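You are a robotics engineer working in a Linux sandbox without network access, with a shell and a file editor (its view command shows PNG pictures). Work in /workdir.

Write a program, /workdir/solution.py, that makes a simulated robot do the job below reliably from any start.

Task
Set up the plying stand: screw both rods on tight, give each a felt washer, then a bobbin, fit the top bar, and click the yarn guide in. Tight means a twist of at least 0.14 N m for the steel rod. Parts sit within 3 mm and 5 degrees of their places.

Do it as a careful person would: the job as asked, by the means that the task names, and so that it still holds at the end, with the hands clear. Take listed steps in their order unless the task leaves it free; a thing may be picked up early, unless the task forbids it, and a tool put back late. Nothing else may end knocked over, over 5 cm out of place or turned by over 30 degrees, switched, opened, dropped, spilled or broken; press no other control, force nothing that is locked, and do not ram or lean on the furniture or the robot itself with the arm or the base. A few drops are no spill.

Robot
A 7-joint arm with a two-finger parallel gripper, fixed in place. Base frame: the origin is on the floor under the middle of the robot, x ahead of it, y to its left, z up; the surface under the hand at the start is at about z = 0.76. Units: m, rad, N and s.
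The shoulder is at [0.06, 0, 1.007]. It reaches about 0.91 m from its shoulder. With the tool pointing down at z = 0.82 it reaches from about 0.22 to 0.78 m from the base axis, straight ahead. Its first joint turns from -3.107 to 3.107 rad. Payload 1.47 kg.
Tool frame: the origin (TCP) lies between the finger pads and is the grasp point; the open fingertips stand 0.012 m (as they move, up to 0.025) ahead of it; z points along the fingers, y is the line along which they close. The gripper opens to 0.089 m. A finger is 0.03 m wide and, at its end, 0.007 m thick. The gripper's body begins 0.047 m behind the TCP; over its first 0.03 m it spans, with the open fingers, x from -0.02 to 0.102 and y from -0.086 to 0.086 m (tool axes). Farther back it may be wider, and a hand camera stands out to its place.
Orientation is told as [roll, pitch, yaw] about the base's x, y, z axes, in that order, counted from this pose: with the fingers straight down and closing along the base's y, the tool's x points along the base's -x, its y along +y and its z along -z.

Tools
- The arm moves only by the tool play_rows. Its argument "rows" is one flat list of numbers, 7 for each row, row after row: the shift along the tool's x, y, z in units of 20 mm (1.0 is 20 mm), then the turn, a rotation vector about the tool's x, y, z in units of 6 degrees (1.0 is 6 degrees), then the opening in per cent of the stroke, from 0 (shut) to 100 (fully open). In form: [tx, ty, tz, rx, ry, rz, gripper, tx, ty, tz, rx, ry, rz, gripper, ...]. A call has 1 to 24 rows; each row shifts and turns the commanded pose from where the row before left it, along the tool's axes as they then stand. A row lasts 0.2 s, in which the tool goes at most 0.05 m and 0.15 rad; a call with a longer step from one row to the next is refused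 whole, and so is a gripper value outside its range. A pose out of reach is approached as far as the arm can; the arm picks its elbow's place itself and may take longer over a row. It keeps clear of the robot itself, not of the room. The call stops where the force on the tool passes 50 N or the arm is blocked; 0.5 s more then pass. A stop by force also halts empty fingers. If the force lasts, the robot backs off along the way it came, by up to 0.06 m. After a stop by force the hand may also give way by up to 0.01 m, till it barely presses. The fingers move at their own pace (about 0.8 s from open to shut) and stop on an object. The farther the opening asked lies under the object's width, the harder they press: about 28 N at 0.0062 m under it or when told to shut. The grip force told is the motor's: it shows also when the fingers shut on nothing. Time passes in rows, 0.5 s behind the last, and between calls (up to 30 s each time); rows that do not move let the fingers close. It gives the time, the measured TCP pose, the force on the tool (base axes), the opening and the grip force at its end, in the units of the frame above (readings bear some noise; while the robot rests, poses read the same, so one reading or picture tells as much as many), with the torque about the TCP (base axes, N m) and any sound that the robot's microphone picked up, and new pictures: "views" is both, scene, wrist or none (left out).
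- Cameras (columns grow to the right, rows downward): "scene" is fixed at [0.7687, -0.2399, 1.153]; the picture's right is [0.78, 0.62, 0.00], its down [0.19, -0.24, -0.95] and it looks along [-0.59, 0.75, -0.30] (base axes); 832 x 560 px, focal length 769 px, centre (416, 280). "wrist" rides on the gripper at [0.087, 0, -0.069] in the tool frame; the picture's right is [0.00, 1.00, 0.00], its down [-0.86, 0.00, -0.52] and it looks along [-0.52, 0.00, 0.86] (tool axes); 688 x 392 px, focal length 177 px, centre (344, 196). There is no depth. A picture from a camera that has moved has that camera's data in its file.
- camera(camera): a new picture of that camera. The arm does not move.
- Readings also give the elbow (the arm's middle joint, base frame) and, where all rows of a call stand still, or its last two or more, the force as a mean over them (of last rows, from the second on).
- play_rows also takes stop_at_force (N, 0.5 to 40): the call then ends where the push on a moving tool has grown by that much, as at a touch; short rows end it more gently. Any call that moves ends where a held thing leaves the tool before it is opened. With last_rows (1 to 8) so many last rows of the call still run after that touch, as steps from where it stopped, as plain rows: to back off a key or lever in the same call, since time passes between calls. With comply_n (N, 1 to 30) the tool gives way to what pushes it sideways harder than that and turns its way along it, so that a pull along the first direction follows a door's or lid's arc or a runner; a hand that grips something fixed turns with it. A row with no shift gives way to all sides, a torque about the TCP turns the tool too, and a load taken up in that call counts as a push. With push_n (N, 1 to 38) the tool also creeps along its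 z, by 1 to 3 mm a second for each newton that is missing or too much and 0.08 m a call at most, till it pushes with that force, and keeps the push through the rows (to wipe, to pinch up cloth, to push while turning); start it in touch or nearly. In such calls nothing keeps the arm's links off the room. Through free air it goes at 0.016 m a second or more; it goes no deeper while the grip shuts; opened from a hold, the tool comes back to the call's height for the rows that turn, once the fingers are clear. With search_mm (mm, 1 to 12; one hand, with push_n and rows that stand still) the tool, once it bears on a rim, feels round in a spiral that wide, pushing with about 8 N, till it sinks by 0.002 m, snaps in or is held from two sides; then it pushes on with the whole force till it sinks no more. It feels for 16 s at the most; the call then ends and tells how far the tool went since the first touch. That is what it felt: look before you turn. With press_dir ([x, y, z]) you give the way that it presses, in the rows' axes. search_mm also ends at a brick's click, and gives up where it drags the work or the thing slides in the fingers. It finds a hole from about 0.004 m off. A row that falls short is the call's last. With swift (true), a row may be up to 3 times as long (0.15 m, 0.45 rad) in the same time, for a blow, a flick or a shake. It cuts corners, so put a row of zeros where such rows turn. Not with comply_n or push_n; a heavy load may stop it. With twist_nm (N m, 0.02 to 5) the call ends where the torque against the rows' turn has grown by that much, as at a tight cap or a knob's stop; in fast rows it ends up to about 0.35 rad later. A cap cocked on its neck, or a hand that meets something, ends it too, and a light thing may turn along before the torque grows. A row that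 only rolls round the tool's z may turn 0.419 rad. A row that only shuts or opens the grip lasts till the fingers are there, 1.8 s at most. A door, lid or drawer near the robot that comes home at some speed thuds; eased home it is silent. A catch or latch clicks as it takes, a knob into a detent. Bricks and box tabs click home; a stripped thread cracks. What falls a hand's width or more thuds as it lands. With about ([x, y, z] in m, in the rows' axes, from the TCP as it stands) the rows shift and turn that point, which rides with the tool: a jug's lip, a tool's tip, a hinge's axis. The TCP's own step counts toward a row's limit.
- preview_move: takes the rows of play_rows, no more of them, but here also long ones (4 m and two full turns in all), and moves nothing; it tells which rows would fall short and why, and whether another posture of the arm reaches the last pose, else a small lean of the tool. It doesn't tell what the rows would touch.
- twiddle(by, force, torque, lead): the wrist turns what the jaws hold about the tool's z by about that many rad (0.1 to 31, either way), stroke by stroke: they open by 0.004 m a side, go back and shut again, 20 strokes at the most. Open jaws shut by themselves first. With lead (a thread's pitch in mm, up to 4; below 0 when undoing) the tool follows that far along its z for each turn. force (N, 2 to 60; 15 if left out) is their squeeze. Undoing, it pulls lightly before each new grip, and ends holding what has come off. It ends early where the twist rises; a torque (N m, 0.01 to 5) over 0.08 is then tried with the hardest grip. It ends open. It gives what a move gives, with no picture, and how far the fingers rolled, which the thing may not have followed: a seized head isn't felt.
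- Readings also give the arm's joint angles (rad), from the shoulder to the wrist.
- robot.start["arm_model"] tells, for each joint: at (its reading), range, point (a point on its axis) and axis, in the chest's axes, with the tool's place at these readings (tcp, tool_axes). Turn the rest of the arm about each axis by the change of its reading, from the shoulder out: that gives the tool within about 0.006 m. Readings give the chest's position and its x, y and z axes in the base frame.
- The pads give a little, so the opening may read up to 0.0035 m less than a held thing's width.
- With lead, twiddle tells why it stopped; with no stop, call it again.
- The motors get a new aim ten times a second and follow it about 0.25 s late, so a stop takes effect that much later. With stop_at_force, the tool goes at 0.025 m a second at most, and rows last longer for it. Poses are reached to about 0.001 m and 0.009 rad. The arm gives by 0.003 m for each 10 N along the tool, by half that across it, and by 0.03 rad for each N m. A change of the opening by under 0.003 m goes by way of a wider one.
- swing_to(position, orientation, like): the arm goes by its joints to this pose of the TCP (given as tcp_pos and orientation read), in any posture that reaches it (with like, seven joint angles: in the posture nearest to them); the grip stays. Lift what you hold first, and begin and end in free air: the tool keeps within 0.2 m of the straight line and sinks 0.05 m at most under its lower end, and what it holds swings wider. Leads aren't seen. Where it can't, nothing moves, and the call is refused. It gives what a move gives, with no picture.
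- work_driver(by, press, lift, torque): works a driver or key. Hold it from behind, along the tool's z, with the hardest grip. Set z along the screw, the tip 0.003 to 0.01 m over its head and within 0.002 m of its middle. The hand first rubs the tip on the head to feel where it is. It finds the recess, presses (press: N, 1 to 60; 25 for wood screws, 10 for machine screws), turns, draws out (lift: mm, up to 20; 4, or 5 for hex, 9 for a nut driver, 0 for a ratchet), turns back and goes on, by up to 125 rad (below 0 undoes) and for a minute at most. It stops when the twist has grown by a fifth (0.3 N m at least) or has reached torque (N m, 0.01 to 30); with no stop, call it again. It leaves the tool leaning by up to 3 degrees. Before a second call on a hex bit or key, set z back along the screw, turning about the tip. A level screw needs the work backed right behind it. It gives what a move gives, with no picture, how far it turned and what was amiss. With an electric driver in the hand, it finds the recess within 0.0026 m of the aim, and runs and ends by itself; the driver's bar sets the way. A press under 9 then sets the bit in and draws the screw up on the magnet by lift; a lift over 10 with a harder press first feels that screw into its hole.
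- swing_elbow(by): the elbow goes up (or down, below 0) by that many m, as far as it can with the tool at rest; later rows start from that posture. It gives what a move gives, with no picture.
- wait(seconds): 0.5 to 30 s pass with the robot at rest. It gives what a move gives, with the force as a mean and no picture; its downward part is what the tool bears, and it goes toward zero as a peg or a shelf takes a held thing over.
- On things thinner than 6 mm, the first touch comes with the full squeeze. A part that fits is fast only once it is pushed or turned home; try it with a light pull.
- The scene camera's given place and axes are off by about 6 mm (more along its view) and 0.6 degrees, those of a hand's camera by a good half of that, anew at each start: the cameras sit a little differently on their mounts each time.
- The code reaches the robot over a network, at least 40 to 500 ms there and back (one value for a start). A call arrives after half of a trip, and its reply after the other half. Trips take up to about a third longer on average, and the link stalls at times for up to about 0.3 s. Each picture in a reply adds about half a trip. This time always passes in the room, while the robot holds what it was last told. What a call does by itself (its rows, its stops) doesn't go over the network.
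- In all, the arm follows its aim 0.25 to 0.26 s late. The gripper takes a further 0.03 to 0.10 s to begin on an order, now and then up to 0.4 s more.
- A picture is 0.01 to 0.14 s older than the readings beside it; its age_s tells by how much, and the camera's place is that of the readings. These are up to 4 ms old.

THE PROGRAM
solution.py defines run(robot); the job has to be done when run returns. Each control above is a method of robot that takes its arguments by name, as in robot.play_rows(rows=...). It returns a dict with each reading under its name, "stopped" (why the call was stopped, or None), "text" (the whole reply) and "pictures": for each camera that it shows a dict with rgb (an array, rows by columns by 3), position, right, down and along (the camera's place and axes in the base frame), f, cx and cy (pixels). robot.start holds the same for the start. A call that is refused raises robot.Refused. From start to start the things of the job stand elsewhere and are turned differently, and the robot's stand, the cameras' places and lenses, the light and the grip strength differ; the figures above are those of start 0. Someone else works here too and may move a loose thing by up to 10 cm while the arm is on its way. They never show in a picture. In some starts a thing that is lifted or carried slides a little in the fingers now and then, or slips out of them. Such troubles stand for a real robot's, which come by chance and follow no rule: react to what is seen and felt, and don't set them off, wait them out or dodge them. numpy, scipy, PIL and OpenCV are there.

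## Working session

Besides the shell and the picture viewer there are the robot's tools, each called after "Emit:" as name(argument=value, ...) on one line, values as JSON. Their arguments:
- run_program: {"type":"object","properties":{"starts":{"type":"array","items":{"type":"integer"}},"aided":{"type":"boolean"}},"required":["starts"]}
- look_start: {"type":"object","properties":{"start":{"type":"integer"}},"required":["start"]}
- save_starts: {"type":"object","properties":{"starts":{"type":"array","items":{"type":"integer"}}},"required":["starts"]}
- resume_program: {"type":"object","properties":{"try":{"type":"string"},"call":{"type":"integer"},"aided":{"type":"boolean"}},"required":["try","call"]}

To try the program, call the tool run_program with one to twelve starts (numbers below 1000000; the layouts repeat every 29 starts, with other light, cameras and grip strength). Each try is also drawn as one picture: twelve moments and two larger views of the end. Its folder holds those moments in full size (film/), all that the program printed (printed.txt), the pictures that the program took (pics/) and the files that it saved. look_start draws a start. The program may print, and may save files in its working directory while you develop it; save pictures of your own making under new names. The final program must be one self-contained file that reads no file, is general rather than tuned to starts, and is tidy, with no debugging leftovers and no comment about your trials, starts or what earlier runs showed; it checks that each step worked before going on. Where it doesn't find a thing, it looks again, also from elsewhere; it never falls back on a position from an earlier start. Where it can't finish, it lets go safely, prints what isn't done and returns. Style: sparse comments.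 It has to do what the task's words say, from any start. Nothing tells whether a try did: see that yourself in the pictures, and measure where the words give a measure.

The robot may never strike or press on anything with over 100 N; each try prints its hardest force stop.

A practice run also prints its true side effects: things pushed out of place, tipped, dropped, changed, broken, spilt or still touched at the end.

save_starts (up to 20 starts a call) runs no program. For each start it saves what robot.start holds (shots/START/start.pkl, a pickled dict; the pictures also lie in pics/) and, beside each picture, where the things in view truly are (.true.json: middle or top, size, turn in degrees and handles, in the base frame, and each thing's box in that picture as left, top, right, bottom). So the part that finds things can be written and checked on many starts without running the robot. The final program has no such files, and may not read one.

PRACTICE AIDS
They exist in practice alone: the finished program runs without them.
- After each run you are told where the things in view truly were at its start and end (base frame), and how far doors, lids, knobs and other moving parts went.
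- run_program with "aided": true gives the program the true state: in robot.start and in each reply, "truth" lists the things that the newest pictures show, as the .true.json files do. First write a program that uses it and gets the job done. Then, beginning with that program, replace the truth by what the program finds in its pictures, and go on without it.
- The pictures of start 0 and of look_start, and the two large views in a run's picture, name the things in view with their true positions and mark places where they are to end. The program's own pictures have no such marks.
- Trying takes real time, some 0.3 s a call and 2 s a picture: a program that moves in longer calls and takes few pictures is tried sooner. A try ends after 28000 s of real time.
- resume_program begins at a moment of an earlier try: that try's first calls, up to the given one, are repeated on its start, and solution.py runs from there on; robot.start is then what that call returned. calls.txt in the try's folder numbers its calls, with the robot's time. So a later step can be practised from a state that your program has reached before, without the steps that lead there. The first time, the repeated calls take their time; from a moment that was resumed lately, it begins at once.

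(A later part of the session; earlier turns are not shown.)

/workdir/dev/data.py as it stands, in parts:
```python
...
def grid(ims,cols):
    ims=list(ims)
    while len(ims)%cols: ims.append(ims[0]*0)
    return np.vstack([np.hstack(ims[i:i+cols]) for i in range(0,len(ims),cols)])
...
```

Emit:
run_program(starts=[224,225,226,227,228,229,230,231,232,233,234,235])

```text
start 224: the program ran to its end; ended at 835 s after 389 calls; force stops 0; side effects: none; picture: runs/037_start224/film.png
truly, at the start (base frame, m): plying stand base middle [0.613, 0.384, 0.779], turned -123.0 degrees; felt washer middle [0.695, 0.258, 0.789], turned -47.0 degrees; plying bobbin middle [0.405, 0.41, 0.81], turned -166.0 degrees; felt washer middle [0.742, 0.207, 0.789], turned -47.0 degrees; plying bobbin middle [0.48, 0.494, 0.81], turned -74.0 degrees; top bar middle [0.26, 0.569, 0.767], turned -47.0 degrees; steel rod middle [0.742, 0.295, 0.856], turned -47.0 degrees; steel rod middle [0.783, 0.252, 0.856], turned -47.0 degrees; yarn guide middle [0.675, 0.192, 0.81], turned -47.0 degrees
truly, at the end (base frame, m): plying stand base middle [0.614, 0.384, 0.779], turned -123.0 degrees; felt washer middle [0.655, 0.417, 0.808], turned 18.0 degrees; plying bobbin middle [0.654, 0.418, 0.861], turned 84.0 degrees; felt washer middle [0.601, 0.333, 0.808], turned 58.0 degrees; plying bobbin middle [0.601, 0.333, 0.861], turned -112.0 degrees; top bar middle [0.627, 0.375, 0.931], turned 57.0 degrees; steel rod middle [0.654, 0.417, 0.867], turned 41.0 degrees; steel rod middle [0.6, 0.333, 0.867], turned 107.0 degrees; yarn guide middle [0.584, 0.403, 0.821], turned 57.0 degrees; parts board middle [0.718, 0.233, 0.775], turned -47.0 degrees
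truly, parts that move: ball winder crank turns from 0 (shut) to 360 (open) degrees: 0 at the start, 0 to 0 on the way, 0 at the end; ball winder chuck turns from 0 (shut) to 360 (open) degrees: 0 at the start, 0 to 0 on the way, 0 at the end; ball winder guide arm turns from 0 (shut) to 75 (open) degrees: 0 at the start, 0 to 0 on the way, 0 at the end
The plying stand is set up.

start 225: the program ran to its end; ended at 646 s after 381 calls; force stops 0; side effects: none; picture: runs/037_start225/film.png
truly, at the start (base frame, m): plying stand base middle [0.409, 0.435, 0.779], turned -136.0 degrees; felt washer middle [0.466, 0.309, 0.789], turned -61.0 degrees; plying bobbin middle [0.335, 0.559, 0.81], turned 149.0 degrees; felt washer middle [0.499, 0.249, 0.789], turned -61.0 degrees; plying bobbin middle [0.264, 0.329, 0.81], turned -22.0 degrees; top bar middle [0.155, 0.608, 0.767], turned 98.0 degrees; steel rod middle [0.521, 0.334, 0.856], turned -61.0 degrees; steel rod middle [0.55, 0.282, 0.856], turned -61.0 degrees; yarn guide middle [0.43, 0.25, 0.81], turned -61.0 degrees; parts board middle [0.483, 0.279, 0.775], turned -61.0 degrees; ball winder core middle [0.438, 0.679, 0.807], turned -45.0 degrees; ball winder core middle [0.537, 0.665, 0.807], turned -45.0 degrees; ball winder crank middle [0.693, 0.311, 0.823], turned to 0.0 degrees (shut 0.0, open 360.0)
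truly, at the end (base frame, m): plying stand base middle [0.409, 0.435, 0.779], turned -137.0 degrees; plying bobbin middle [0.384, 0.389, 0.861], turned 60.0 degrees; plying bobbin middle [0.456, 0.459, 0.861], turned 30.0 degrees; top bar middle [0.42, 0.425, 0.931], turned 43.0 degrees; steel rod middle [0.384, 0.389, 0.867], turned -19.0 degrees; steel rod middle [0.456, 0.458, 0.867], turned -15.0 degrees; yarn guide middle [0.384, 0.462, 0.821], turned 44.0 degrees; parts board middle [0.483, 0.279, 0.775], turned -61.0 degrees; ball winder crank middle [0.693, 0.311, 0.823], turned to 0.0 degrees (shut 0.0, open 360.0); ball winder core middle [0.438, 0.679, 0.807], turned -45.0 degrees
truly, parts that move: ball winder crank turns from 0 (shut) to 360 (open) degrees: 0 at the start, 0 to 0 on the way, 0 at the end; ball winder chuck turns from 0 (shut) to 360 (open) degrees: 0 at the start, 0 to 0 on the way, 0 at the end; ball winder guide arm turns from 0 (shut) to 75 (open) degrees: 0 at the start, 0 to 0 on the way, 0 at the end
The plying stand is set up.

start 226: the program ran to its end; ended at 582 s after 342 calls; force stops 0; side effects: none; picture: runs/037_start226/film.png
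truly, at the start (base frame, m): plying stand base middle [0.473, 0.34, 0.779], turned 78.0 degrees; felt washer middle [0.604, 0.228, 0.789], turned -33.0 degrees; plying bobbin middle [0.287, 0.538, 0.81], turned 135.0 degrees; felt washer middle [0.662, 0.191, 0.789], turned -33.0 degrees; plying bobbin middle [0.376, 0.515, 0.81], turned -40.0 degrees; top bar middle [0.188, 0.501, 0.767], turned -70.0 degrees; steel rod middle [0.641, 0.276, 0.856], turned -33.0 degrees; steel rod middle [0.691, 0.244, 0.856], turned -33.0 degrees; yarn guide middle [0.6, 0.159, 0.81], turned -33.0 degrees
truly, at the end (base frame, m): plying stand base middle [0.472, 0.34, 0.779], turned 78.0 degrees; plying bobbin middle [0.445, 0.295, 0.861], turned -135.0 degrees; plying bobbin middle [0.466, 0.392, 0.861], turned -73.0 degrees; top bar middle [0.456, 0.344, 0.931], turned -102.0 degrees; steel rod middle [0.466, 0.393, 0.867], turned 161.0 degrees; steel rod middle [0.446, 0.295, 0.867], turned 147.0 degrees; yarn guide middle [0.507, 0.333, 0.821], turned -102.0 degrees; parts board middle [0.633, 0.21, 0.775], turned -33.0 degrees; ball winder crank middle [0.763, 0.311, 0.823], turned to 0.0 degrees (shut 0.0, open 360.0)
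truly, parts that move: ball winder crank turns from 0 (shut) to 360 (open) degrees: 0 at the start, 0 to 0 on the way, 0 at the end; ball winder chuck turns from 0 (shut) to 360 (open) degrees: 0 at the start, 0 to 0 on the way, 0 at the end; ball winder guide arm turns from 0 (shut) to 75 (open) degrees: 0 at the start, 0 to 0 on the way, 0 at the end
The plying stand is set up.

start 227: the program ran to its end; ended at 699 s after 397 calls; force stops 0; side effects: none; picture: runs/037_start227/film.png
truly, at the start (base frame, m): plying stand base middle [0.413, 0.333, 0.779], turned -175.0 degrees; felt washer middle [0.593, 0.244, 0.789], turned -65.0 degrees; plying bobbin middle [0.506, 0.492, 0.81], turned -95.0 degrees; felt washer middle [0.621, 0.181, 0.789], turned -65.0 degrees; plying bobbin middle [0.399, 0.544, 0.81], turned -116.0 degrees; top bar middle [0.198, 0.605, 0.767], turned -50.0 degrees; steel rod middle [0.649, 0.265, 0.856], turned -65.0 degrees; steel rod middle [0.674, 0.21, 0.856], turned -65.0 degrees; yarn guide middle [0.552, 0.187, 0.81], turned -65.0 degrees; parts board middle [0.607, 0.212, 0.775], turned -65.0 degrees; ball winder crank middle [0.763, 0.311, 0.823], turned to 0.0 degrees (shut 0.0, open 360.0)
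truly, at the end (base frame, m): plying stand base middle [0.413, 0.333, 0.779], turned -175.0 degrees; plying bobbin middle [0.365, 0.312, 0.861], turned 27.0 degrees; plying bobbin middle [0.464, 0.321, 0.861], turned -15.0 degrees; top bar middle [0.415, 0.317, 0.931], turned -174.0 degrees; steel rod middle [0.465, 0.322, 0.867], turned 132.0 degrees; steel rod middle [0.365, 0.312, 0.867], turned 104.0 degrees; yarn guide middle [0.41, 0.369, 0.821], turned 6.0 degrees; parts board middle [0.607, 0.212, 0.775], turned -65.0 degrees; ball winder crank middle [0.763, 0.311, 0.823], turned to 0.0 degrees (shut 0.0, open 360.0)
truly, parts that move: ball winder crank turns from 0 (shut) to 360 (open) degrees: 0 at the start, 0 to 0 on the way, 0 at the end; ball winder chuck turns from 0 (shut) to 360 (open) degrees: 0 at the start, 0 to 0 on the way, 0 at the end; ball winder guide arm turns from 0 (shut) to 75 (open) degrees: 0 at the start, 0 to 0 on the way, 0 at the end
The plying stand is set up.

start 228: the program ran to its end; ended at 785 s after 428 calls; force stops 0; side effects: none; picture: runs/037_start228/film.png
truly, at the start (base frame, m): plying stand base middle [0.444, 0.401, 0.779], turned 38.0 degrees; felt washer middle [0.542, 0.346, 0.789], turned -44.0 degrees; plying bobbin middle [0.502, 0.577, 0.81], turned 145.0 degrees; felt washer middle [0.591, 0.298, 0.789], turned -44.0 degrees; plying bobbin middle [0.327, 0.525, 0.81], turned -54.0 degrees; top bar middle [0.206, 0.749, 0.767], turned -127.0 degrees; steel rod middle [0.586, 0.386, 0.856], turned -44.0 degrees; steel rod middle [0.63, 0.345, 0.856], turned -44.0 degrees; yarn guide middle [0.525, 0.278, 0.81], turned -44.0 degrees
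truly, at the end (base frame, m): plying stand base middle [0.444, 0.401, 0.779], turned 38.0 degrees; plying bobbin middle [0.394, 0.384, 0.861], turned -69.0 degrees; plying bobbin middle [0.473, 0.445, 0.861], turned -96.0 degrees; top bar middle [0.434, 0.414, 0.931], turned -142.0 degrees; steel rod middle [0.474, 0.445, 0.867], turned 167.0 degrees; steel rod middle [0.395, 0.383, 0.867], turned 153.0 degrees; yarn guide middle [0.466, 0.373, 0.821], turned -130.0 degrees; parts board middle [0.566, 0.322, 0.775], turned -44.0 degrees; ball winder crank middle [0.728, 0.417, 0.823], turned to 0.0 degrees (shut 0.0, open 360.0)
truly, parts that move: ball winder crank turns from 0 (shut) to 360 (open) degrees: 0 at the start, 0 to 0 on the way, 0 at the end; ball winder chuck turns from 0 (shut) to 360 (open) degrees: 0 at the start, 0 to 0 on the way, 0 at the end; ball winder guide arm turns from 0 (shut) to 75 (open) degrees: 0 at the start, 0 to 0 on the way, 0 at the end
Trouble with a bobbin: the bobbin has slipped.
Trouble with a bobbin: the bobbin has slipped.
The plying stand is set up.

start 229: the program ran to its end; ended at 938 s after 404 calls; force stops 0; side effects: none; picture: runs/037_start229/film.png
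truly, at the start (base frame, m): plying stand base middle [0.563, 0.487, 0.779], turned 132.0 degrees; felt washer middle [0.51, 0.289, 0.789], turned -39.0 degrees; plying bobbin middle [0.41, 0.399, 0.81], turned 88.0 degrees; felt washer middle [0.563, 0.245, 0.789], turned -39.0 degrees; plying bobbin middle [0.384, 0.548, 0.81], turned -34.0 degrees; top bar middle [0.222, 0.616, 0.767], turned -134.0 degrees; steel rod middle [0.551, 0.333, 0.856], turned -39.0 degrees; steel rod middle [0.598, 0.295, 0.856], turned -39.0 degrees; yarn guide middle [0.499, 0.221, 0.81], turned -39.0 degrees
truly, at the end (base frame, m): plying stand base middle [0.561, 0.486, 0.779], turned 132.0 degrees; plying bobbin middle [0.516, 0.512, 0.861], turned 29.0 degrees; plying bobbin middle [0.583, 0.437, 0.861], turned 31.0 degrees; top bar middle [0.549, 0.474, 0.931], turned -48.0 degrees; steel rod middle [0.516, 0.512, 0.867], turned -25.0 degrees; steel rod middle [0.583, 0.438, 0.867], turned 159.0 degrees; yarn guide middle [0.588, 0.509, 0.821], turned -48.0 degrees; parts board middle [0.536, 0.267, 0.775], turned -39.0 degrees
truly, parts that move: ball winder crank turns from 0 (shut) to 360 (open) degrees: 0 at the start, 0 to 0 on the way, 0 at the end; ball winder chuck turns from 0 (shut) to 360 (open) degrees: 0 at the start, 0 to 0 on the way, 0 at the end; ball winder guide arm turns from 0 (shut) to 75 (open) degrees: 0 at the start, 0 to 0 on the way, 0 at the end
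The plying stand is set up.

start 230: the program ran to its end; ended at 772 s after 415 calls; force stops 0; side effects: none; picture: runs/037_start230/film.png
truly, at the start (base frame, m): plying stand base middle [0.456, 0.519, 0.779], turned 25.0 degrees; felt washer middle [0.596, 0.291, 0.789], turned -52.0 degrees; plying bobbin middle [0.262, 0.612, 0.81], turned -59.0 degrees; felt washer middle [0.639, 0.237, 0.789], turned -52.0 degrees; plying bobbin middle [0.568, 0.42, 0.81], turned -173.0 degrees; top bar middle [0.231, 0.537, 0.767], turned -49.0 degrees; steel rod middle [0.645, 0.325, 0.856], turned -52.0 degrees; steel rod middle [0.683, 0.278, 0.856], turned -52.0 degrees; yarn guide middle [0.57, 0.227, 0.81], turned -52.0 degrees; parts board middle [0.617, 0.264, 0.775], turned -52.0 degrees
truly, at the end (base frame, m): plying stand base middle [0.456, 0.519, 0.779], turned 25.0 degrees; felt washer middle [0.494, 0.555, 0.808], turned 71.0 degrees; plying bobbin middle [0.403, 0.513, 0.861], turned 133.0 degrees; felt washer middle [0.405, 0.513, 0.808], turned 132.0 degrees; plying bobbin middle [0.494, 0.555, 0.861], turned 104.0 degrees; top bar middle [0.449, 0.534, 0.931], turned 25.0 degrees; steel rod middle [0.495, 0.555, 0.867], turned 101.0 degrees; steel rod middle [0.404, 0.513, 0.867], turned 124.0 degrees; yarn guide middle [0.471, 0.487, 0.821], turned -155.0 degrees; parts board middle [0.617, 0.264, 0.775], turned -52.0 degrees
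truly, parts that move: ball winder crank turns from 0 (shut) to 360 (open) degrees: 0 at the start, 0 to 0 on the way, 0 at the end; ball winder chuck turns from 0 (shut) to 360 (open) degrees: 0 at the start, 0 to 0 on the way, 0 at the end; ball winder guide arm turns from 0 (shut) to 75 (open) degrees: 0 at the start, 0 to 0 on the way, 0 at the end
Trouble with a bobbin: the bobbin has slipped.
The plying stand is set up.

start 231: the program ran to its end; ended at 613 s after 355 calls; force stops 0; side effects: none; picture: runs/037_start231/film.png
truly, at the start (base frame, m): plying stand base middle [0.425, 0.417, 0.779], turned -126.0 degrees; felt washer middle [0.523, 0.346, 0.789], turned -42.0 degrees; plying bobbin middle [0.263, 0.59, 0.81], turned -79.0 degrees; felt washer middle [0.574, 0.3, 0.789], turned -42.0 degrees; plying bobbin middle [0.398, 0.61, 0.81], turned -15.0 degrees; top bar middle [0.136, 0.631, 0.767], turned 30.0 degrees; steel rod middle [0.567, 0.388, 0.856], turned -42.0 degrees; steel rod middle [0.611, 0.348, 0.856], turned -42.0 degrees; yarn guide middle [0.508, 0.279, 0.81], turned -42.0 degrees; ball winder core middle [0.438, 0.75, 0.807], turned -45.0 degrees; parts board middle [0.549, 0.323, 0.775], turned -42.0 degrees
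truly, at the end (base frame, m): plying stand base middle [0.425, 0.416, 0.779], turned -126.0 degrees; plying bobbin middle [0.467, 0.446, 0.861], turned -95.0 degrees; plying bobbin middle [0.408, 0.365, 0.861], turned -172.0 degrees; top bar middle [0.438, 0.407, 0.931], turned 54.0 degrees; steel rod middle [0.467, 0.447, 0.867], turned 149.0 degrees; steel rod middle [0.408, 0.366, 0.867], turned 62.0 degrees; yarn guide middle [0.395, 0.437, 0.822], turned 54.0 degrees; parts board middle [0.549, 0.323, 0.775], turned -42.0 degrees
truly, parts that move: ball winder crank turns from 0 (shut) to 360 (open) degrees: 0 at the start, 0 to 0 on the way, 0 at the end; ball winder chuck turns from 0 (shut) to 360 (open) degrees: 0 at the start, 0 to 0 on the way, 0 at the end; ball winder guide arm turns from 0 (shut) to 75 (open) degrees: 0 at the start, 0 to 0 on the way, 0 at the end
The plying stand is set up.

start 232: the program ran to its end; ended at 634 s after 339 calls; force stops 0; side effects: none; picture: runs/037_start232/film.png
truly, at the start (base frame, m): plying stand base middle [0.309, 0.428, 0.779], turned 140.0 degrees; felt washer middle [0.522, 0.374, 0.789], turned -62.0 degrees; plying bobbin middle [0.374, 0.239, 0.81], turned -178.0 degrees; felt washer middle [0.554, 0.313, 0.789], turned -62.0 degrees; plying bobbin middle [0.486, 0.592, 0.81], turned -112.0 degrees; top bar middle [0.225, 0.605, 0.767], turned -135.0 degrees; steel rod middle [0.577, 0.398, 0.856], turned -62.0 degrees; steel rod middle [0.605, 0.345, 0.856], turned -62.0 degrees; yarn guide middle [0.485, 0.315, 0.81], turned -62.0 degrees; parts board middle [0.538, 0.343, 0.775], turned -62.0 degrees; ball winder crank middle [0.728, 0.346, 0.823], turned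 to 0.0 degrees (shut 0.0, open 360.0); ball winder core middle [0.474, 0.714, 0.807], turned -45.0 degrees
truly, at the end (base frame, m): plying stand base middle [0.307, 0.426, 0.779], turned 140.0 degrees; plying bobbin middle [0.335, 0.381, 0.861], turned 65.0 degrees; plying bobbin middle [0.259, 0.446, 0.861], turned -165.0 degrees; top bar middle [0.297, 0.413, 0.931], turned 140.0 degrees; steel rod middle [0.259, 0.446, 0.867], turned 62.0 degrees; steel rod middle [0.335, 0.381, 0.867], turned -26.0 degrees; yarn guide middle [0.33, 0.453, 0.821], turned -40.0 degrees; parts board middle [0.538, 0.343, 0.775], turned -62.0 degrees; ball winder crank middle [0.728, 0.346, 0.823], turned to 0.0 degrees (shut 0.0, open 360.0)
truly, parts that move: ball winder crank turns from 0 (shut) to 360 (open) degrees: 0 at the start, 0 to 0 on the way, 0 at the end; ball winder chuck turns from 0 (shut) to 360 (open) degrees: 0 at the start, 0 to 0 on the way, 0 at the end; ball winder guide arm turns from 0 (shut) to 75 (open) degrees: 0 at the start, 0 to 0 on the way, 0 at the end
The plying stand is set up.

start 233: the program ran to its end; ended at 617 s after 346 calls; force stops 0; side effects: none; picture: runs/037_start233/film.png
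truly, at the start (base frame, m): plying stand base middle [0.352, 0.306, 0.779], turned 126.0 degrees; felt washer middle [0.519, 0.227, 0.789], turned -50.0 degrees; plying bobbin middle [0.483, 0.403, 0.81], turned -9.0 degrees; felt washer middle [0.564, 0.174, 0.789], turned -50.0 degrees; plying bobbin middle [0.27, 0.464, 0.81], turned -12.0 degrees; top bar middle [0.367, 0.573, 0.767], turned 125.0 degrees; steel rod middle [0.568, 0.262, 0.856], turned -50.0 degrees; steel rod middle [0.607, 0.217, 0.856], turned -50.0 degrees; yarn guide middle [0.496, 0.162, 0.81], turned -50.0 degrees; parts board middle [0.542, 0.201, 0.775], turned -50.0 degrees
truly, at the end (base frame, m): plying stand base middle [0.351, 0.304, 0.779], turned 127.0 degrees; felt washer middle [0.307, 0.333, 0.808], turned 12.0 degrees; plying bobbin middle [0.369, 0.255, 0.861], turned 7.0 degrees; felt washer middle [0.368, 0.254, 0.808], turned 77.0 degrees; plying bobbin middle [0.307, 0.334, 0.861], turned 156.0 degrees; top bar middle [0.339, 0.294, 0.931], turned -52.0 degrees; steel rod middle [0.308, 0.334, 0.867], turned 39.0 degrees; steel rod middle [0.368, 0.255, 0.867], turned 83.0 degrees; yarn guide middle [0.379, 0.326, 0.821], turned -53.0 degrees; parts board middle [0.541, 0.201, 0.775], turned -50.0 degrees; ball winder crank middle [0.693, 0.311, 0.823], turned to 0.0 degrees (shut 0.0, open 360.0)
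truly, parts that move: ball winder crank turns from 0 (shut) to 360 (open) degrees: 0 at the start, 0 to 0 on the way, 0 at the end; ball winder chuck turns from 0 (shut) to 360 (open) degrees: 0 at the start, 0 to 0 on the way, 0 at the end; ball winder guide arm turns from 0 (shut) to 75 (open) degrees: 0 at the start, 0 to 0 on the way, 0 at the end
The plying stand is set up.

start 234: the program ran to its end; ended at 591 s after 355 calls; force stops 0; side effects: none; picture: runs/037_start234/film.png
truly, at the start (base frame, m): plying stand base middle [0.335, 0.431, 0.779], turned -32.0 degrees; felt washer middle [0.457, 0.31, 0.789], turned -50.0 degrees; plying bobbin middle [0.362, 0.655, 0.81], turned 22.0 degrees; felt washer middle [0.502, 0.257, 0.789], turned -50.0 degrees; plying bobbin middle [0.412, 0.574, 0.81], turned 135.0 degrees; top bar middle [0.16, 0.582, 0.767], turned 103.0 degrees; steel rod middle [0.506, 0.345, 0.856], turned -50.0 degrees; steel rod middle [0.545, 0.299, 0.856], turned -50.0 degrees; yarn guide middle [0.434, 0.245, 0.81], turned -50.0 degrees
truly, at the end (base frame, m): plying stand base middle [0.335, 0.431, 0.779], turned -32.0 degrees; plying bobbin middle [0.302, 0.471, 0.861], turned -110.0 degrees; plying bobbin middle [0.386, 0.418, 0.861], turned -176.0 degrees; top bar middle [0.343, 0.445, 0.931], turned 148.0 degrees; steel rod middle [0.386, 0.418, 0.867], turned -8.0 degrees; steel rod middle [0.301, 0.471, 0.867], turned 12.0 degrees; yarn guide middle [0.316, 0.4, 0.821], turned -32.0 degrees; parts board middle [0.479, 0.284, 0.775], turned -50.0 degrees; ball winder crank middle [0.657, 0.417, 0.823], turned to 0.0 degrees (shut 0.0, open 360.0)
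truly, parts that move: ball winder crank turns from 0 (shut) to 360 (open) degrees: 0 at the start, 0 to 0 on the way, 0 at the end; ball winder chuck turns from 0 (shut) to 360 (open) degrees: 0 at the start, 0 to 0 on the way, 0 at the end; ball winder guide arm turns from 0 (shut) to 75 (open) degrees: 0 at the start, 0 to 0 on the way, 0 at the end
The plying stand is set up.

start 235: the program ran to its end; ended at 843 s after 441 calls; force stops 0; side effects: none; picture: runs/037_start235/film.png
truly, at the start (base frame, m): plying stand base middle [0.489, 0.523, 0.779], turned 58.0 degrees; felt washer middle [0.542, 0.38, 0.789], turned -39.0 degrees; plying bobbin middle [0.194, 0.586, 0.81], turned -77.0 degrees; felt washer middle [0.595, 0.337, 0.789], turned -39.0 degrees; plying bobbin middle [0.301, 0.52, 0.81], turned 160.0 degrees; top bar middle [0.226, 0.804, 0.767], turned 56.0 degrees; steel rod middle [0.583, 0.424, 0.856], turned -39.0 degrees; steel rod middle [0.629, 0.386, 0.856], turned -39.0 degrees; yarn guide middle [0.53, 0.312, 0.81], turned -39.0 degrees
truly, at the end (base frame, m): plying stand base middle [0.488, 0.523, 0.779], turned 58.0 degrees; plying bobbin middle [0.448, 0.489, 0.861], turned 173.0 degrees; plying bobbin middle [0.501, 0.573, 0.861], turned 65.0 degrees; top bar middle [0.475, 0.531, 0.931], turned 58.0 degrees; steel rod middle [0.501, 0.574, 0.867], turned 79.0 degrees; steel rod middle [0.448, 0.489, 0.867], turned 123.0 degrees; yarn guide middle [0.519, 0.504, 0.821], turned -122.0 degrees; parts board middle [0.568, 0.359, 0.775], turned -39.0 degrees
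truly, parts that move: ball winder crank turns from 0 (shut) to 360 (open) degrees: 0 at the start, 0 to 0 on the way, 0 at the end; ball winder chuck turns from 0 (shut) to 360 (open) degrees: 0 at the start, 0 to 0 on the way, 0 at the end; ball winder guide arm turns from 0 (shut) to 75 (open) degrees: 0 at the start, 0 to 0 on the way, 0 at the end
Trouble with a bobbin: the bobbin has slipped.
Trouble with a bobbin: the bobbin has slipped.
The plying stand is set up.
```

```bash
cd /workdir; export OMP_NUM_THREADS=1; ls runs/037_start228 runs/037_start228/film; head -30 runs/037_start228/calls.txt | cut -c1-200; python3 -c "
import cv2,sys,glob,numpy as np
sys.path[:0]=['dev']; from data import grid
ims=[]
for s in range(224,236):
    im=cv2.imread(f'runs/037_start{s}/film.png')[600:1000,20:620].copy(); im=cv2.resize(im,None,fx=.8,fy=.8,interpolation=cv2.INTER_AREA); cv2.putText(im,str(s),(4,20),0,.7,(0,255,255),2); ims.append(im)
cv2.imwrite('v/ov.png',grid(ims,3))"
```

```text
runs/037_start228:
calls.txt
film
film.png
pics
printed.txt
solution.py

runs/037_start228/film:
00_0s.png
01_48s.png
02_72s.png
03_106s.png
04_139s.png
05_182s.png
06_229s.png
07_286s.png
08_355s.png
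09_509s.png
10_629s.png
11_785s.png
1 2.3 s swing_to
2 2.3 s camera
3 4.8 s swing_to
4 4.9 s camera
5 7.6 s swing_to
6 7.7 s camera
7 34.4 s play_rows
8 35.2 s swing_to
9 35.3 s camera
10 37.2 s swing_to
11 41.0 s play_rows
12 41.1 s camera
13 42.5 s play_rows
14 43.7 s play_rows
15 45.0 s play_rows
16 45.1 s camera
17 48.3 s play_rows
18 53.7 s play_rows
19 56.4 s play_rows
20 57.7 s play_rows
21 58.5 s swing_to
22 58.6 s camera
23 60.4 s swing_to
24 62.2 s play_rows
25 63.0 s play_rows
26 63.0 s camera
27 64.8 s swing_to
28 66.0 s play_rows
29 67.0 s play_rows
30 72.3 s play_rows
```

View /workdir/v/ov.png

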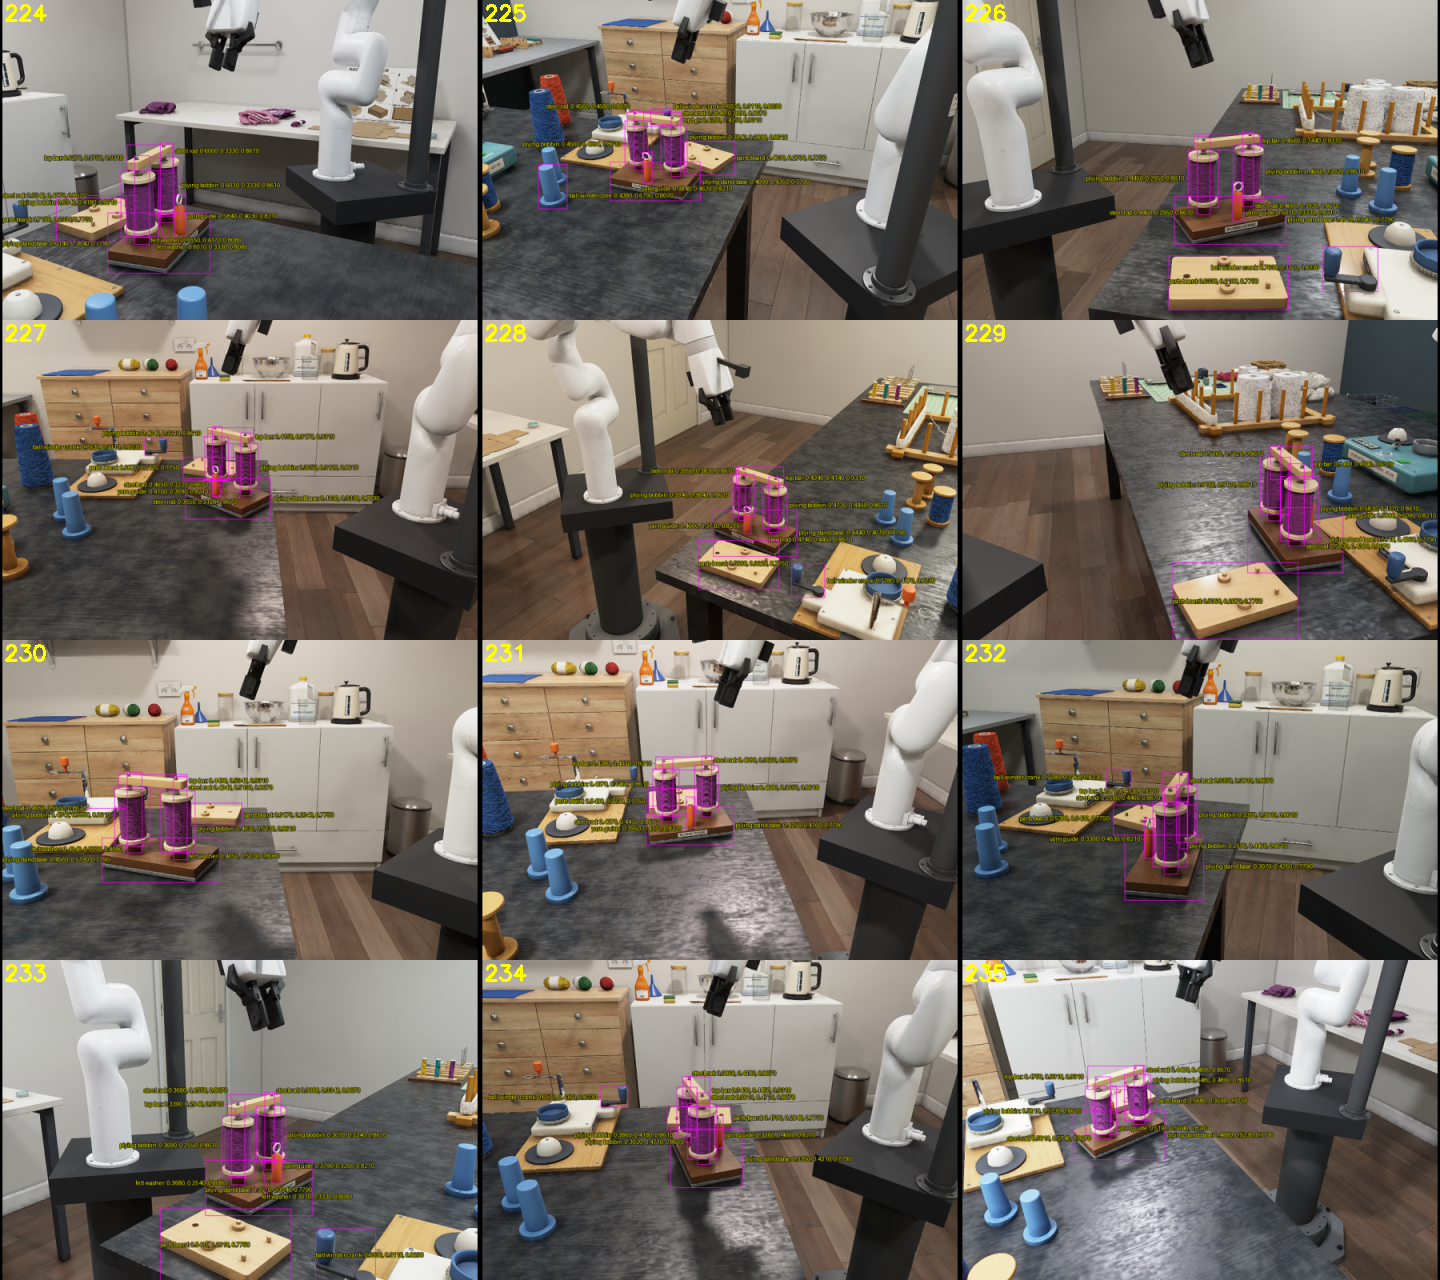

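```bash
cd /workdir; export OMP_NUM_THREADS=1; ls runs/037_start228/pics | grep png | tail -9; tail -32 runs/037_start228/calls.txt; python3 -c "
import cv2,sys,glob,numpy as np
sys.path[:0]=['dev']; from data import grid
ims=[]
for s in (228,231):
  for f in sorted(glob.glob(f'runs/037_start{s}/pics/*wrist.png'))[-5:]:
    im=cv2.resize(cv2.imread(f)[170:320,294:394],None,fx=3,fy=3,interpolation=cv2.INTER_CUBIC); cv2.putText(im,f[14:17]+' '+f.split('/')[-1][:3],(4,20),0,.7,(0,255,255),2); ims.append(im)
cv2.imwrite('v/ov.png',grid(ims,5))"
```

```text
436_wrist.png
441_wrist.png
445_wrist.png
449_wrist.png
453_wrist.png
456_wrist.png
459_wrist.png
465_wrist.png
469_wrist.png
397 736.5 s play_rows
398 737.3 s play_rows
399 737.4 s camera
400 738.9 s swing_to
401 740.6 s play_rows
402 741.6 s play_rows
403 741.7 s camera
404 744.1 s play_rows
405 746.4 s play_rows
406 747.2 s swing_to
407 747.3 s camera
408 749.5 s swing_to
409 752.5 s play_rows
410 752.6 s camera
411 755.4 s play_rows
412 756.8 s play_rows
413 756.9 s camera
414 760.8 s play_rows
415 764.4 s play_rows
416 765.8 s play_rows
417 766.6 s swing_to
418 766.7 s camera
419 769.9 s swing_to
420 771.7 s play_rows
421 772.5 s play_rows
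422 772.5 s camera
423 775.8 s swing_to
424 777.5 s play_rows
425 778.5 s play_rows
426 780.0 s play_rows
427 783.7 s play_rows
428 784.5 s swing_to
```

View /workdir/v/ov.png

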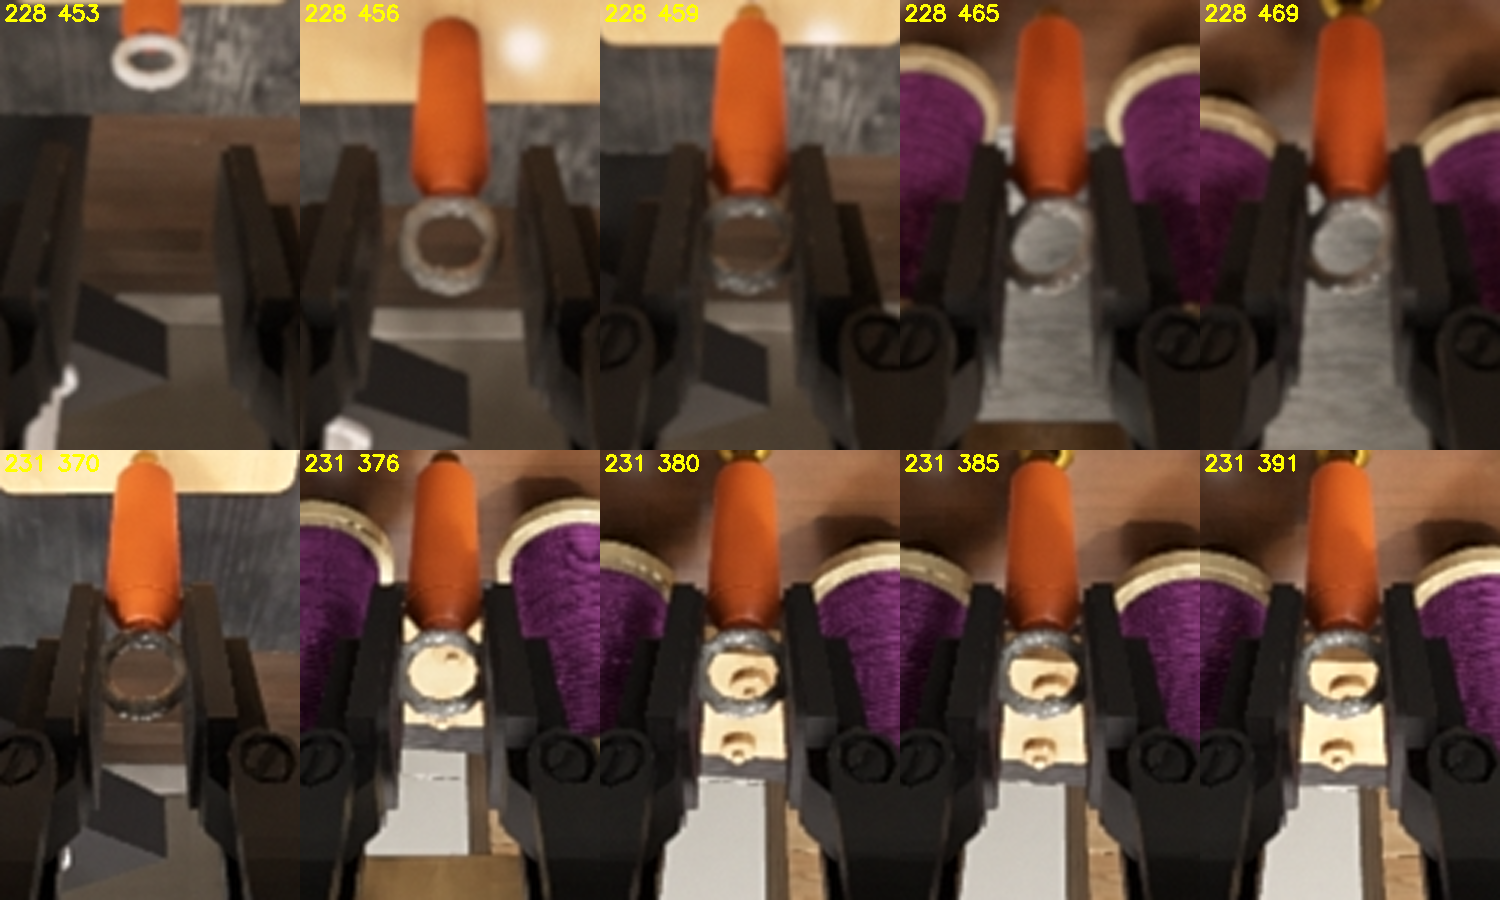

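```bash
cd /workdir; cat dev/hook.py; ls dev; ls runs/*/log.pkl | wc -l; cat start0/pics/000_scene.json | head -c 1500; ls shots | head -3; cat shots/0/pics/*scene.true.json 2>/dev/null | head -c 2500
```

```text
import pickle as _pickle, traceback as _tb, sys as _sys, time as _time
_NAMES = dict(base='plying stand base', rod='steel rod', washer='felt washer', bobbin='plying bobbin', bar='top bar', guide='yarn guide', board='parts board')
class _Spy:
    def __init__(s, robot):
        s.r, s.log, s.start, s.Refused, s.job, s.n, s.truth = robot, [], robot.start, robot.Refused, None, 0, None
        s.lines = open('trace.txt', 'w'); s.note('start', {}, robot.start)
    def dump(s):
        sc = s.job.scene; ix = lambda h: h if h is None or h is HAND else sc.parts.index(h)
        return sc.mount, sc.spread.astype('f4'), [(ix(q.holder), q.local, q.askew, q.edgewise) for q in sc.parts]
    def note(s, name, kw, d):
        stack = [f.name for f in _tb.extract_stack()[:-2] if f.name not in ('run', '_run', '<module>', 'call', 'play', 'wrapped', 'look2', 'snap') and 'solution' in f.filename]
        e = {k: v for k, v in d.items() if k != 'pictures'}; e.update(call=name, n=s.n, stack=stack, kw={k: v for k, v in kw.items() if k != 'rows'})
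        if s.job: e['pose'] = s.job.arm.pose; e['gap'] = s.job.arm.gap; e['opening'] = s.job.arm.opening
        for cam, p in (d.get('pictures') or {}).items():
            p = dict(p); p['png'] = cv2.imencode('.png', p.pop('rgb'))[1]; e['picture' if cam == 'wrist' and name == 'camera' else cam] = p
            if s.job: e['state'] = s.dump()
            s.truth = d.get('truth')
        s.log.append(e)
        if 'tcp_pos' in d:
            known = ('time', 'tcp_pos', 'orientation', 'ft_', 'finger_gap', 'gripper_force', 'joint', 'elbow', 'chest', 'mean f')
            extra = [l[:70] for l in d['text'].split('\n') if l and not l.startswith(known)]
            print(s.n, '>'.join(stack[-3:]), 't%.0f' % d['time'], d['tcp_pos'], d['orientation'], 'F', d['ft_force'], d['ft_torque'][2], 'gap', d['finger_gap'], 'q', d['joint angles'][2], d['joint angles'][3], d['joint angles'][6], *extra, file=s.lines, flush=True)
        else: print(s.n, '>'.join(stack[-3:]), name, file=s.lines, flush=True)
        s.n += 1
    def __getattr__(s, name):
        def call(**kw):
            try: d = getattr(s.r, name)(**kw)
            except s.r.Refused as e:
                print(s.n, 'REFUSED', name, e, file=s.lines, flush=True); s.n += 1; raise
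            s.note(name, kw, d); return d
        return call
_run, _init, _print, _look = run, Job.__init__, print, Scene.look
def _one_thread():
    import ctypes
    cv2.setNumThreads(1)
        lib = ctypes.CDLL(path)
        for n in ('scipy_openblas_set_num_threads64_', 'scipy_openblas_set_num_threads', 'openblas_set_num_threads64_', 'openblas_set_num_threads'):
            if hasattr(lib, n): getattr(lib, n)(1)
def run(robot):
    _one_thread(); t0, c0 = _time.time(), _time.process_time()
    spy = _Spy(robot)
    def init(self, r): _init(self, r); spy.job = self
    def say(*a, **k):
        if 'file' in k: return _print(*a, **k)
        _print('   ##', *a, file=spy.lines, flush=True)
        if not str(a[0]).startswith('  '): _print(*a)
    def look2(sc):
        before = sc.held.local if sc.held else None
        try: _look(sc)
        finally:
            spy.log[-1]['after'] = spy.dump(); out = []
            for p in sc.placed():
                c = apply(sc.frame(p), (0, 0, dict(base=.019, board=.015).get(p.kind, p.height/2)))
                if p is sc.held or p is sc.base and np.linalg.norm(c-sc.arm.pose[:3]) < .25 or np.linalg.norm((c-sc.arm.pose[:3])[:2]) < .03:
                    ts = [t for t in spy.truth or [] if t['name'] == _NAMES[p.kind]]
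                    out += [p.kind+'H'*(p is sc.held), '%.2f' % sc.trial([sc.view], [p])[0]]
                    if ts: out.append(str((1000*min((c-t['centre'] for t in ts), key=np.linalg.norm)).round(1)))
                    if p is sc.held: out.append('moved %s' % (1000*(p.local-before)[:3, 3]).round(1))
            say('  ', *out)
    Job.__init__ = init; Scene.look = look2; globals()['print'] = say
    try: _run(spy)
    except Exception: say(_tb.format_exc()[-900:])
    finally: say('  wall %.0f cpu %.0f' % (_time.time()-t0, _time.process_time()-c0)); _pickle.dump(spy.log, open('log.pkl', 'wb'))
bareval.py
basemoves.py
build.sh
calib.py
data.py
det1.py
dropcache.py
dropcache0.pkl
dropcache1.pkl
dropeval.py
drops.pkl
dropset.py
dropshow.py
e1.py
e2.py
e3.py
e4.py
e5.py
e6.py
e7.py
ed.py
fake.py
falls.py
feas.py
feas2.py
feas3.py
feas4.py
feas5.py
g1.py
gmerit.py
gyaw.py
held.py
heldeval.py
heldset.py
hook.py
last.sh
lay.py
lib.py
looks.py
lying.pkl
lyingeval.py
lyingset.py
m0.py
m1.py
m2.py
margins.py
mc.py
moves.py
ov.py
plan_all.py
q3.py
rect.py
replay1.py
ringpics.py
rl.py
rodslides.py
sil.py
slides.py
strip.py
tight.py
tile.py
tr.py
truth.py
truthscene.py
x_awk.py
x_drop.py
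x_drop2.py
x_drop3.py
x_drop4.py
x_tight.py
x_tip.py
189
{"position": [0.7687, -0.2399, 1.153], "right": [0.7837, 0.6212, 0.0], "down": [0.1869, -0.2358, -0.9537], "along": [-0.5924, 0.7473, -0.3009], "f": 769.3, "cx": 416.0, "cy": 280.0, "age_s": 0.124}0
1
10
{"time_s": 0.0, "things": [{"name": "plying stand base", "centre": [0.309, 0.428, 0.779], "size": [0.2, 0.11, 0.038], "yaw": 140.0, "tilt": 0, "foot_top_z": [0.76, 0.798], "box": [394, 330, 530, 430]}, {"name": "felt washer", "centre": [0.522, 0.374, 0.789], "size": [0.038, 0.038, 0.006], "yaw": -62.0, "tilt": 0, "foot_top_z": [0.786, 0.792], "box": [586, 427, 627, 452]}, {"name": "plying bobbin", "centre": [0.373, 0.239, 0.81], "size": [0.058, 0.058, 0.1], "yaw": -178.0, "tilt": 0, "foot_top_z": [0.76, 0.86], "box": [362, 366, 426, 492]}, {"name": "felt washer", "centre": [0.554, 0.313, 0.789], "size": [0.038, 0.038, 0.006], "yaw": -62.0, "tilt": 0, "foot_top_z": [0.786, 0.792], "box": [588, 465, 634, 495]}, {"name": "plying bobbin", "centre": [0.486, 0.592, 0.81], "size": [0.058, 0.058, 0.1], "yaw": -112.0, "tilt": 0, "foot_top_z": [0.76, 0.86], "box": [630, 293, 687, 389]}, {"name": "top bar", "centre": [0.225, 0.605, 0.767], "size": [0.136, 0.022, 0.014], "yaw": -135.0, "tilt": 0, "foot_top_z": [0.76, 0.774], "box": [431, 313, 528, 332]}, {"name": "steel rod", "centre": [0.577, 0.398, 0.856], "size": [0.025, 0.025, 0.156], "yaw": -62.0, "tilt": 0, "foot_top_z": [0.778, 0.934], "box": [658, 300, 692, 465]}, {"name": "steel rod", "centre": [0.605, 0.345, 0.856], "size": [0.025, 0.025, 0.156], "yaw": -62.0, "tilt": 0, "foot_top_z": [0.778, 0.934], "box": [666, 325, 705, 502]}, {"name": "yarn guide", "centre": [0.485, 0.315, 0.81], "size": [0.021, 0.018, 0.092], "yaw": -62.0, "tilt": 0, "foot_top_z": [0.764, 0.856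], "box": [531, 387, 554, 469]}, {"name": "parts board", "centre": [0.538, 0.343, 0.775], "size": [0.11, 0.17, 0.031], "yaw": -62.0, "tilt": 0, "foot_top_z": [0.76, 0.791], "box": [510, 433, 716, 531]}]}
```

View /workdir/start0/pics/000_scene.png

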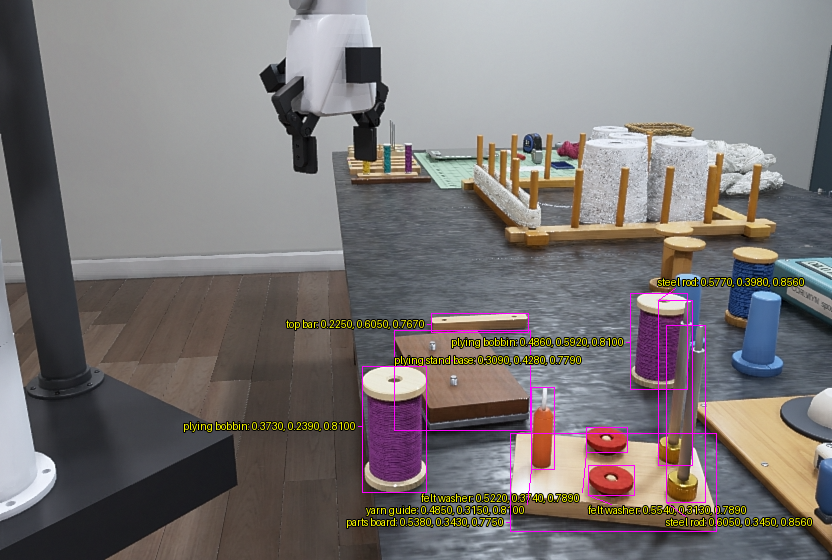

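```bash
cd /workdir; export OMP_NUM_THREADS=1; cat dev/gyaw.py dev/ringpics.py dev/tight.py; cat dev/data.py
```

```text
import sys,pickle,glob,numpy as np
for d in sorted(sum([glob.glob(f'/workdir/runs/{p}*') for p in sys.argv[1:]],[])):
    try: L=pickle.load(open(d+'/log.pkl','rb'))
    except Exception: continue
    out=[]
    for e in L:
        if 'picture' in e and e.get('truth') and any(s in e['stack'] for s in ('fit_guide',)):
            g=[t for t in e['truth'] if t['name']=='yarn guide']; b=[t for t in e['truth'] if t['name']=='plying stand base']; 
            if g:
                h=np.degrees(e['pose'][3]); y=g[0].get('yaw',g[0].get('turn_deg'))
                out.append('%s h%.0f g%.1f'%(e['stack'][-2][:5],(y-h+90)%180-90,1000*e['gap'])+(' b%.0f'%((y-b[0]['yaw']+180)%360-180) if b and 'present' in e['stack'] else ''))
    print(d[-12:],' | '.join(out))
import sys,pickle,cv2,numpy as np
rows=[]
for d in sys.argv[1:]:
    L=pickle.load(open(f'/workdir/runs/{d}/log.pkl','rb')); row=[]
    for e in L:
        if 'picture' in e and 'fit_guide' in e['stack']:
            im=cv2.imdecode(e['picture']['png'],1)[:,:,::-1]
            row.append(cv2.resize(im[190:290,304:384],None,fx=3.5,fy=3.5,interpolation=cv2.INTER_CUBIC))
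    rows.append(np.hstack(row[:5]))
cv2.imwrite('v/ring.png',np.vstack(rows))
import sys,pickle,numpy as np
for run in sys.argv[1:]:
    L=pickle.load(open(f'/workdir/runs/{run}/log.pkl','rb')); out=''; prev=None; rest=[]; n=0
    for d in L:
        if 'tighten' not in d['stack'] or 'tcp_pos' not in d: continue
        rods=[t for t in d['truth'] if t['name']=='steel rod' and abs(t['centre'][2]-.867)<.002]
        if not rods: continue
        t=min(rods,key=lambda t:np.linalg.norm(np.subtract(t['centre'],d['tcp_pos'])[:2])); b=[t for t in d['truth'] if t['name']=='plying stand base'][0]
        tw=d['ft_torque'][2]+np.cross(np.subtract(d['tcp_pos'],t['centre'])*[1,1,0],d['ft_force'])[2]
        if 'rest' in d['stack']: rest.append(tw); continue
        if rest: out+=' %d@%d'%(round(100*np.mean(rest)),prev); rest=[]
        if 'grip' in d['stack'] and d['finger_gap']<.03:
            n+=1
            if n>24: break
            out+='\n    g%.0fN y%d b%d:'%(d['gripper_force'],t['yaw'],b['yaw'])
        if 'sweep' in d['stack'] and d['finger_gap']<.03: rest=[tw]; prev=t['yaw']
    print(run,out)
import pickle,numpy as np,cv2,glob
def load(run):
    L=pickle.load(open(f'/workdir/runs/{run}/log.pkl','rb')); out=[]
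    for d in L:
        if 'picture' in d:
            d['picture']['rgb']=cv2.imdecode(d['picture']['png'],1); out.append(d)
    return L,out
def proj(p,P):
    Q=np.asarray(P)-p['position']; z=Q@p['along']; return np.stack([p['cx']+p['f']*(Q@p['right'])/z,p['cy']+p['f']*(Q@p['down'])/z],-1)
def crop(p,P,half,k):
    u,v=proj(p,P); im=cv2.getRectSubPix(p['rgb'],(2*half[0],2*half[1]),(float(u),float(v)))
    return cv2.resize(im[:,:,::-1],None,fx=k,fy=k,interpolation=cv2.INTER_CUBIC)
def grid(ims,cols):
    ims=list(ims)
    while len(ims)%cols: ims.append(ims[0]*0)
    return np.vstack([np.hstack(ims[i:i+cols]) for i in range(0,len(ims),cols)])
def tget(T,n): return [t for t in T if t['name']==n]
```

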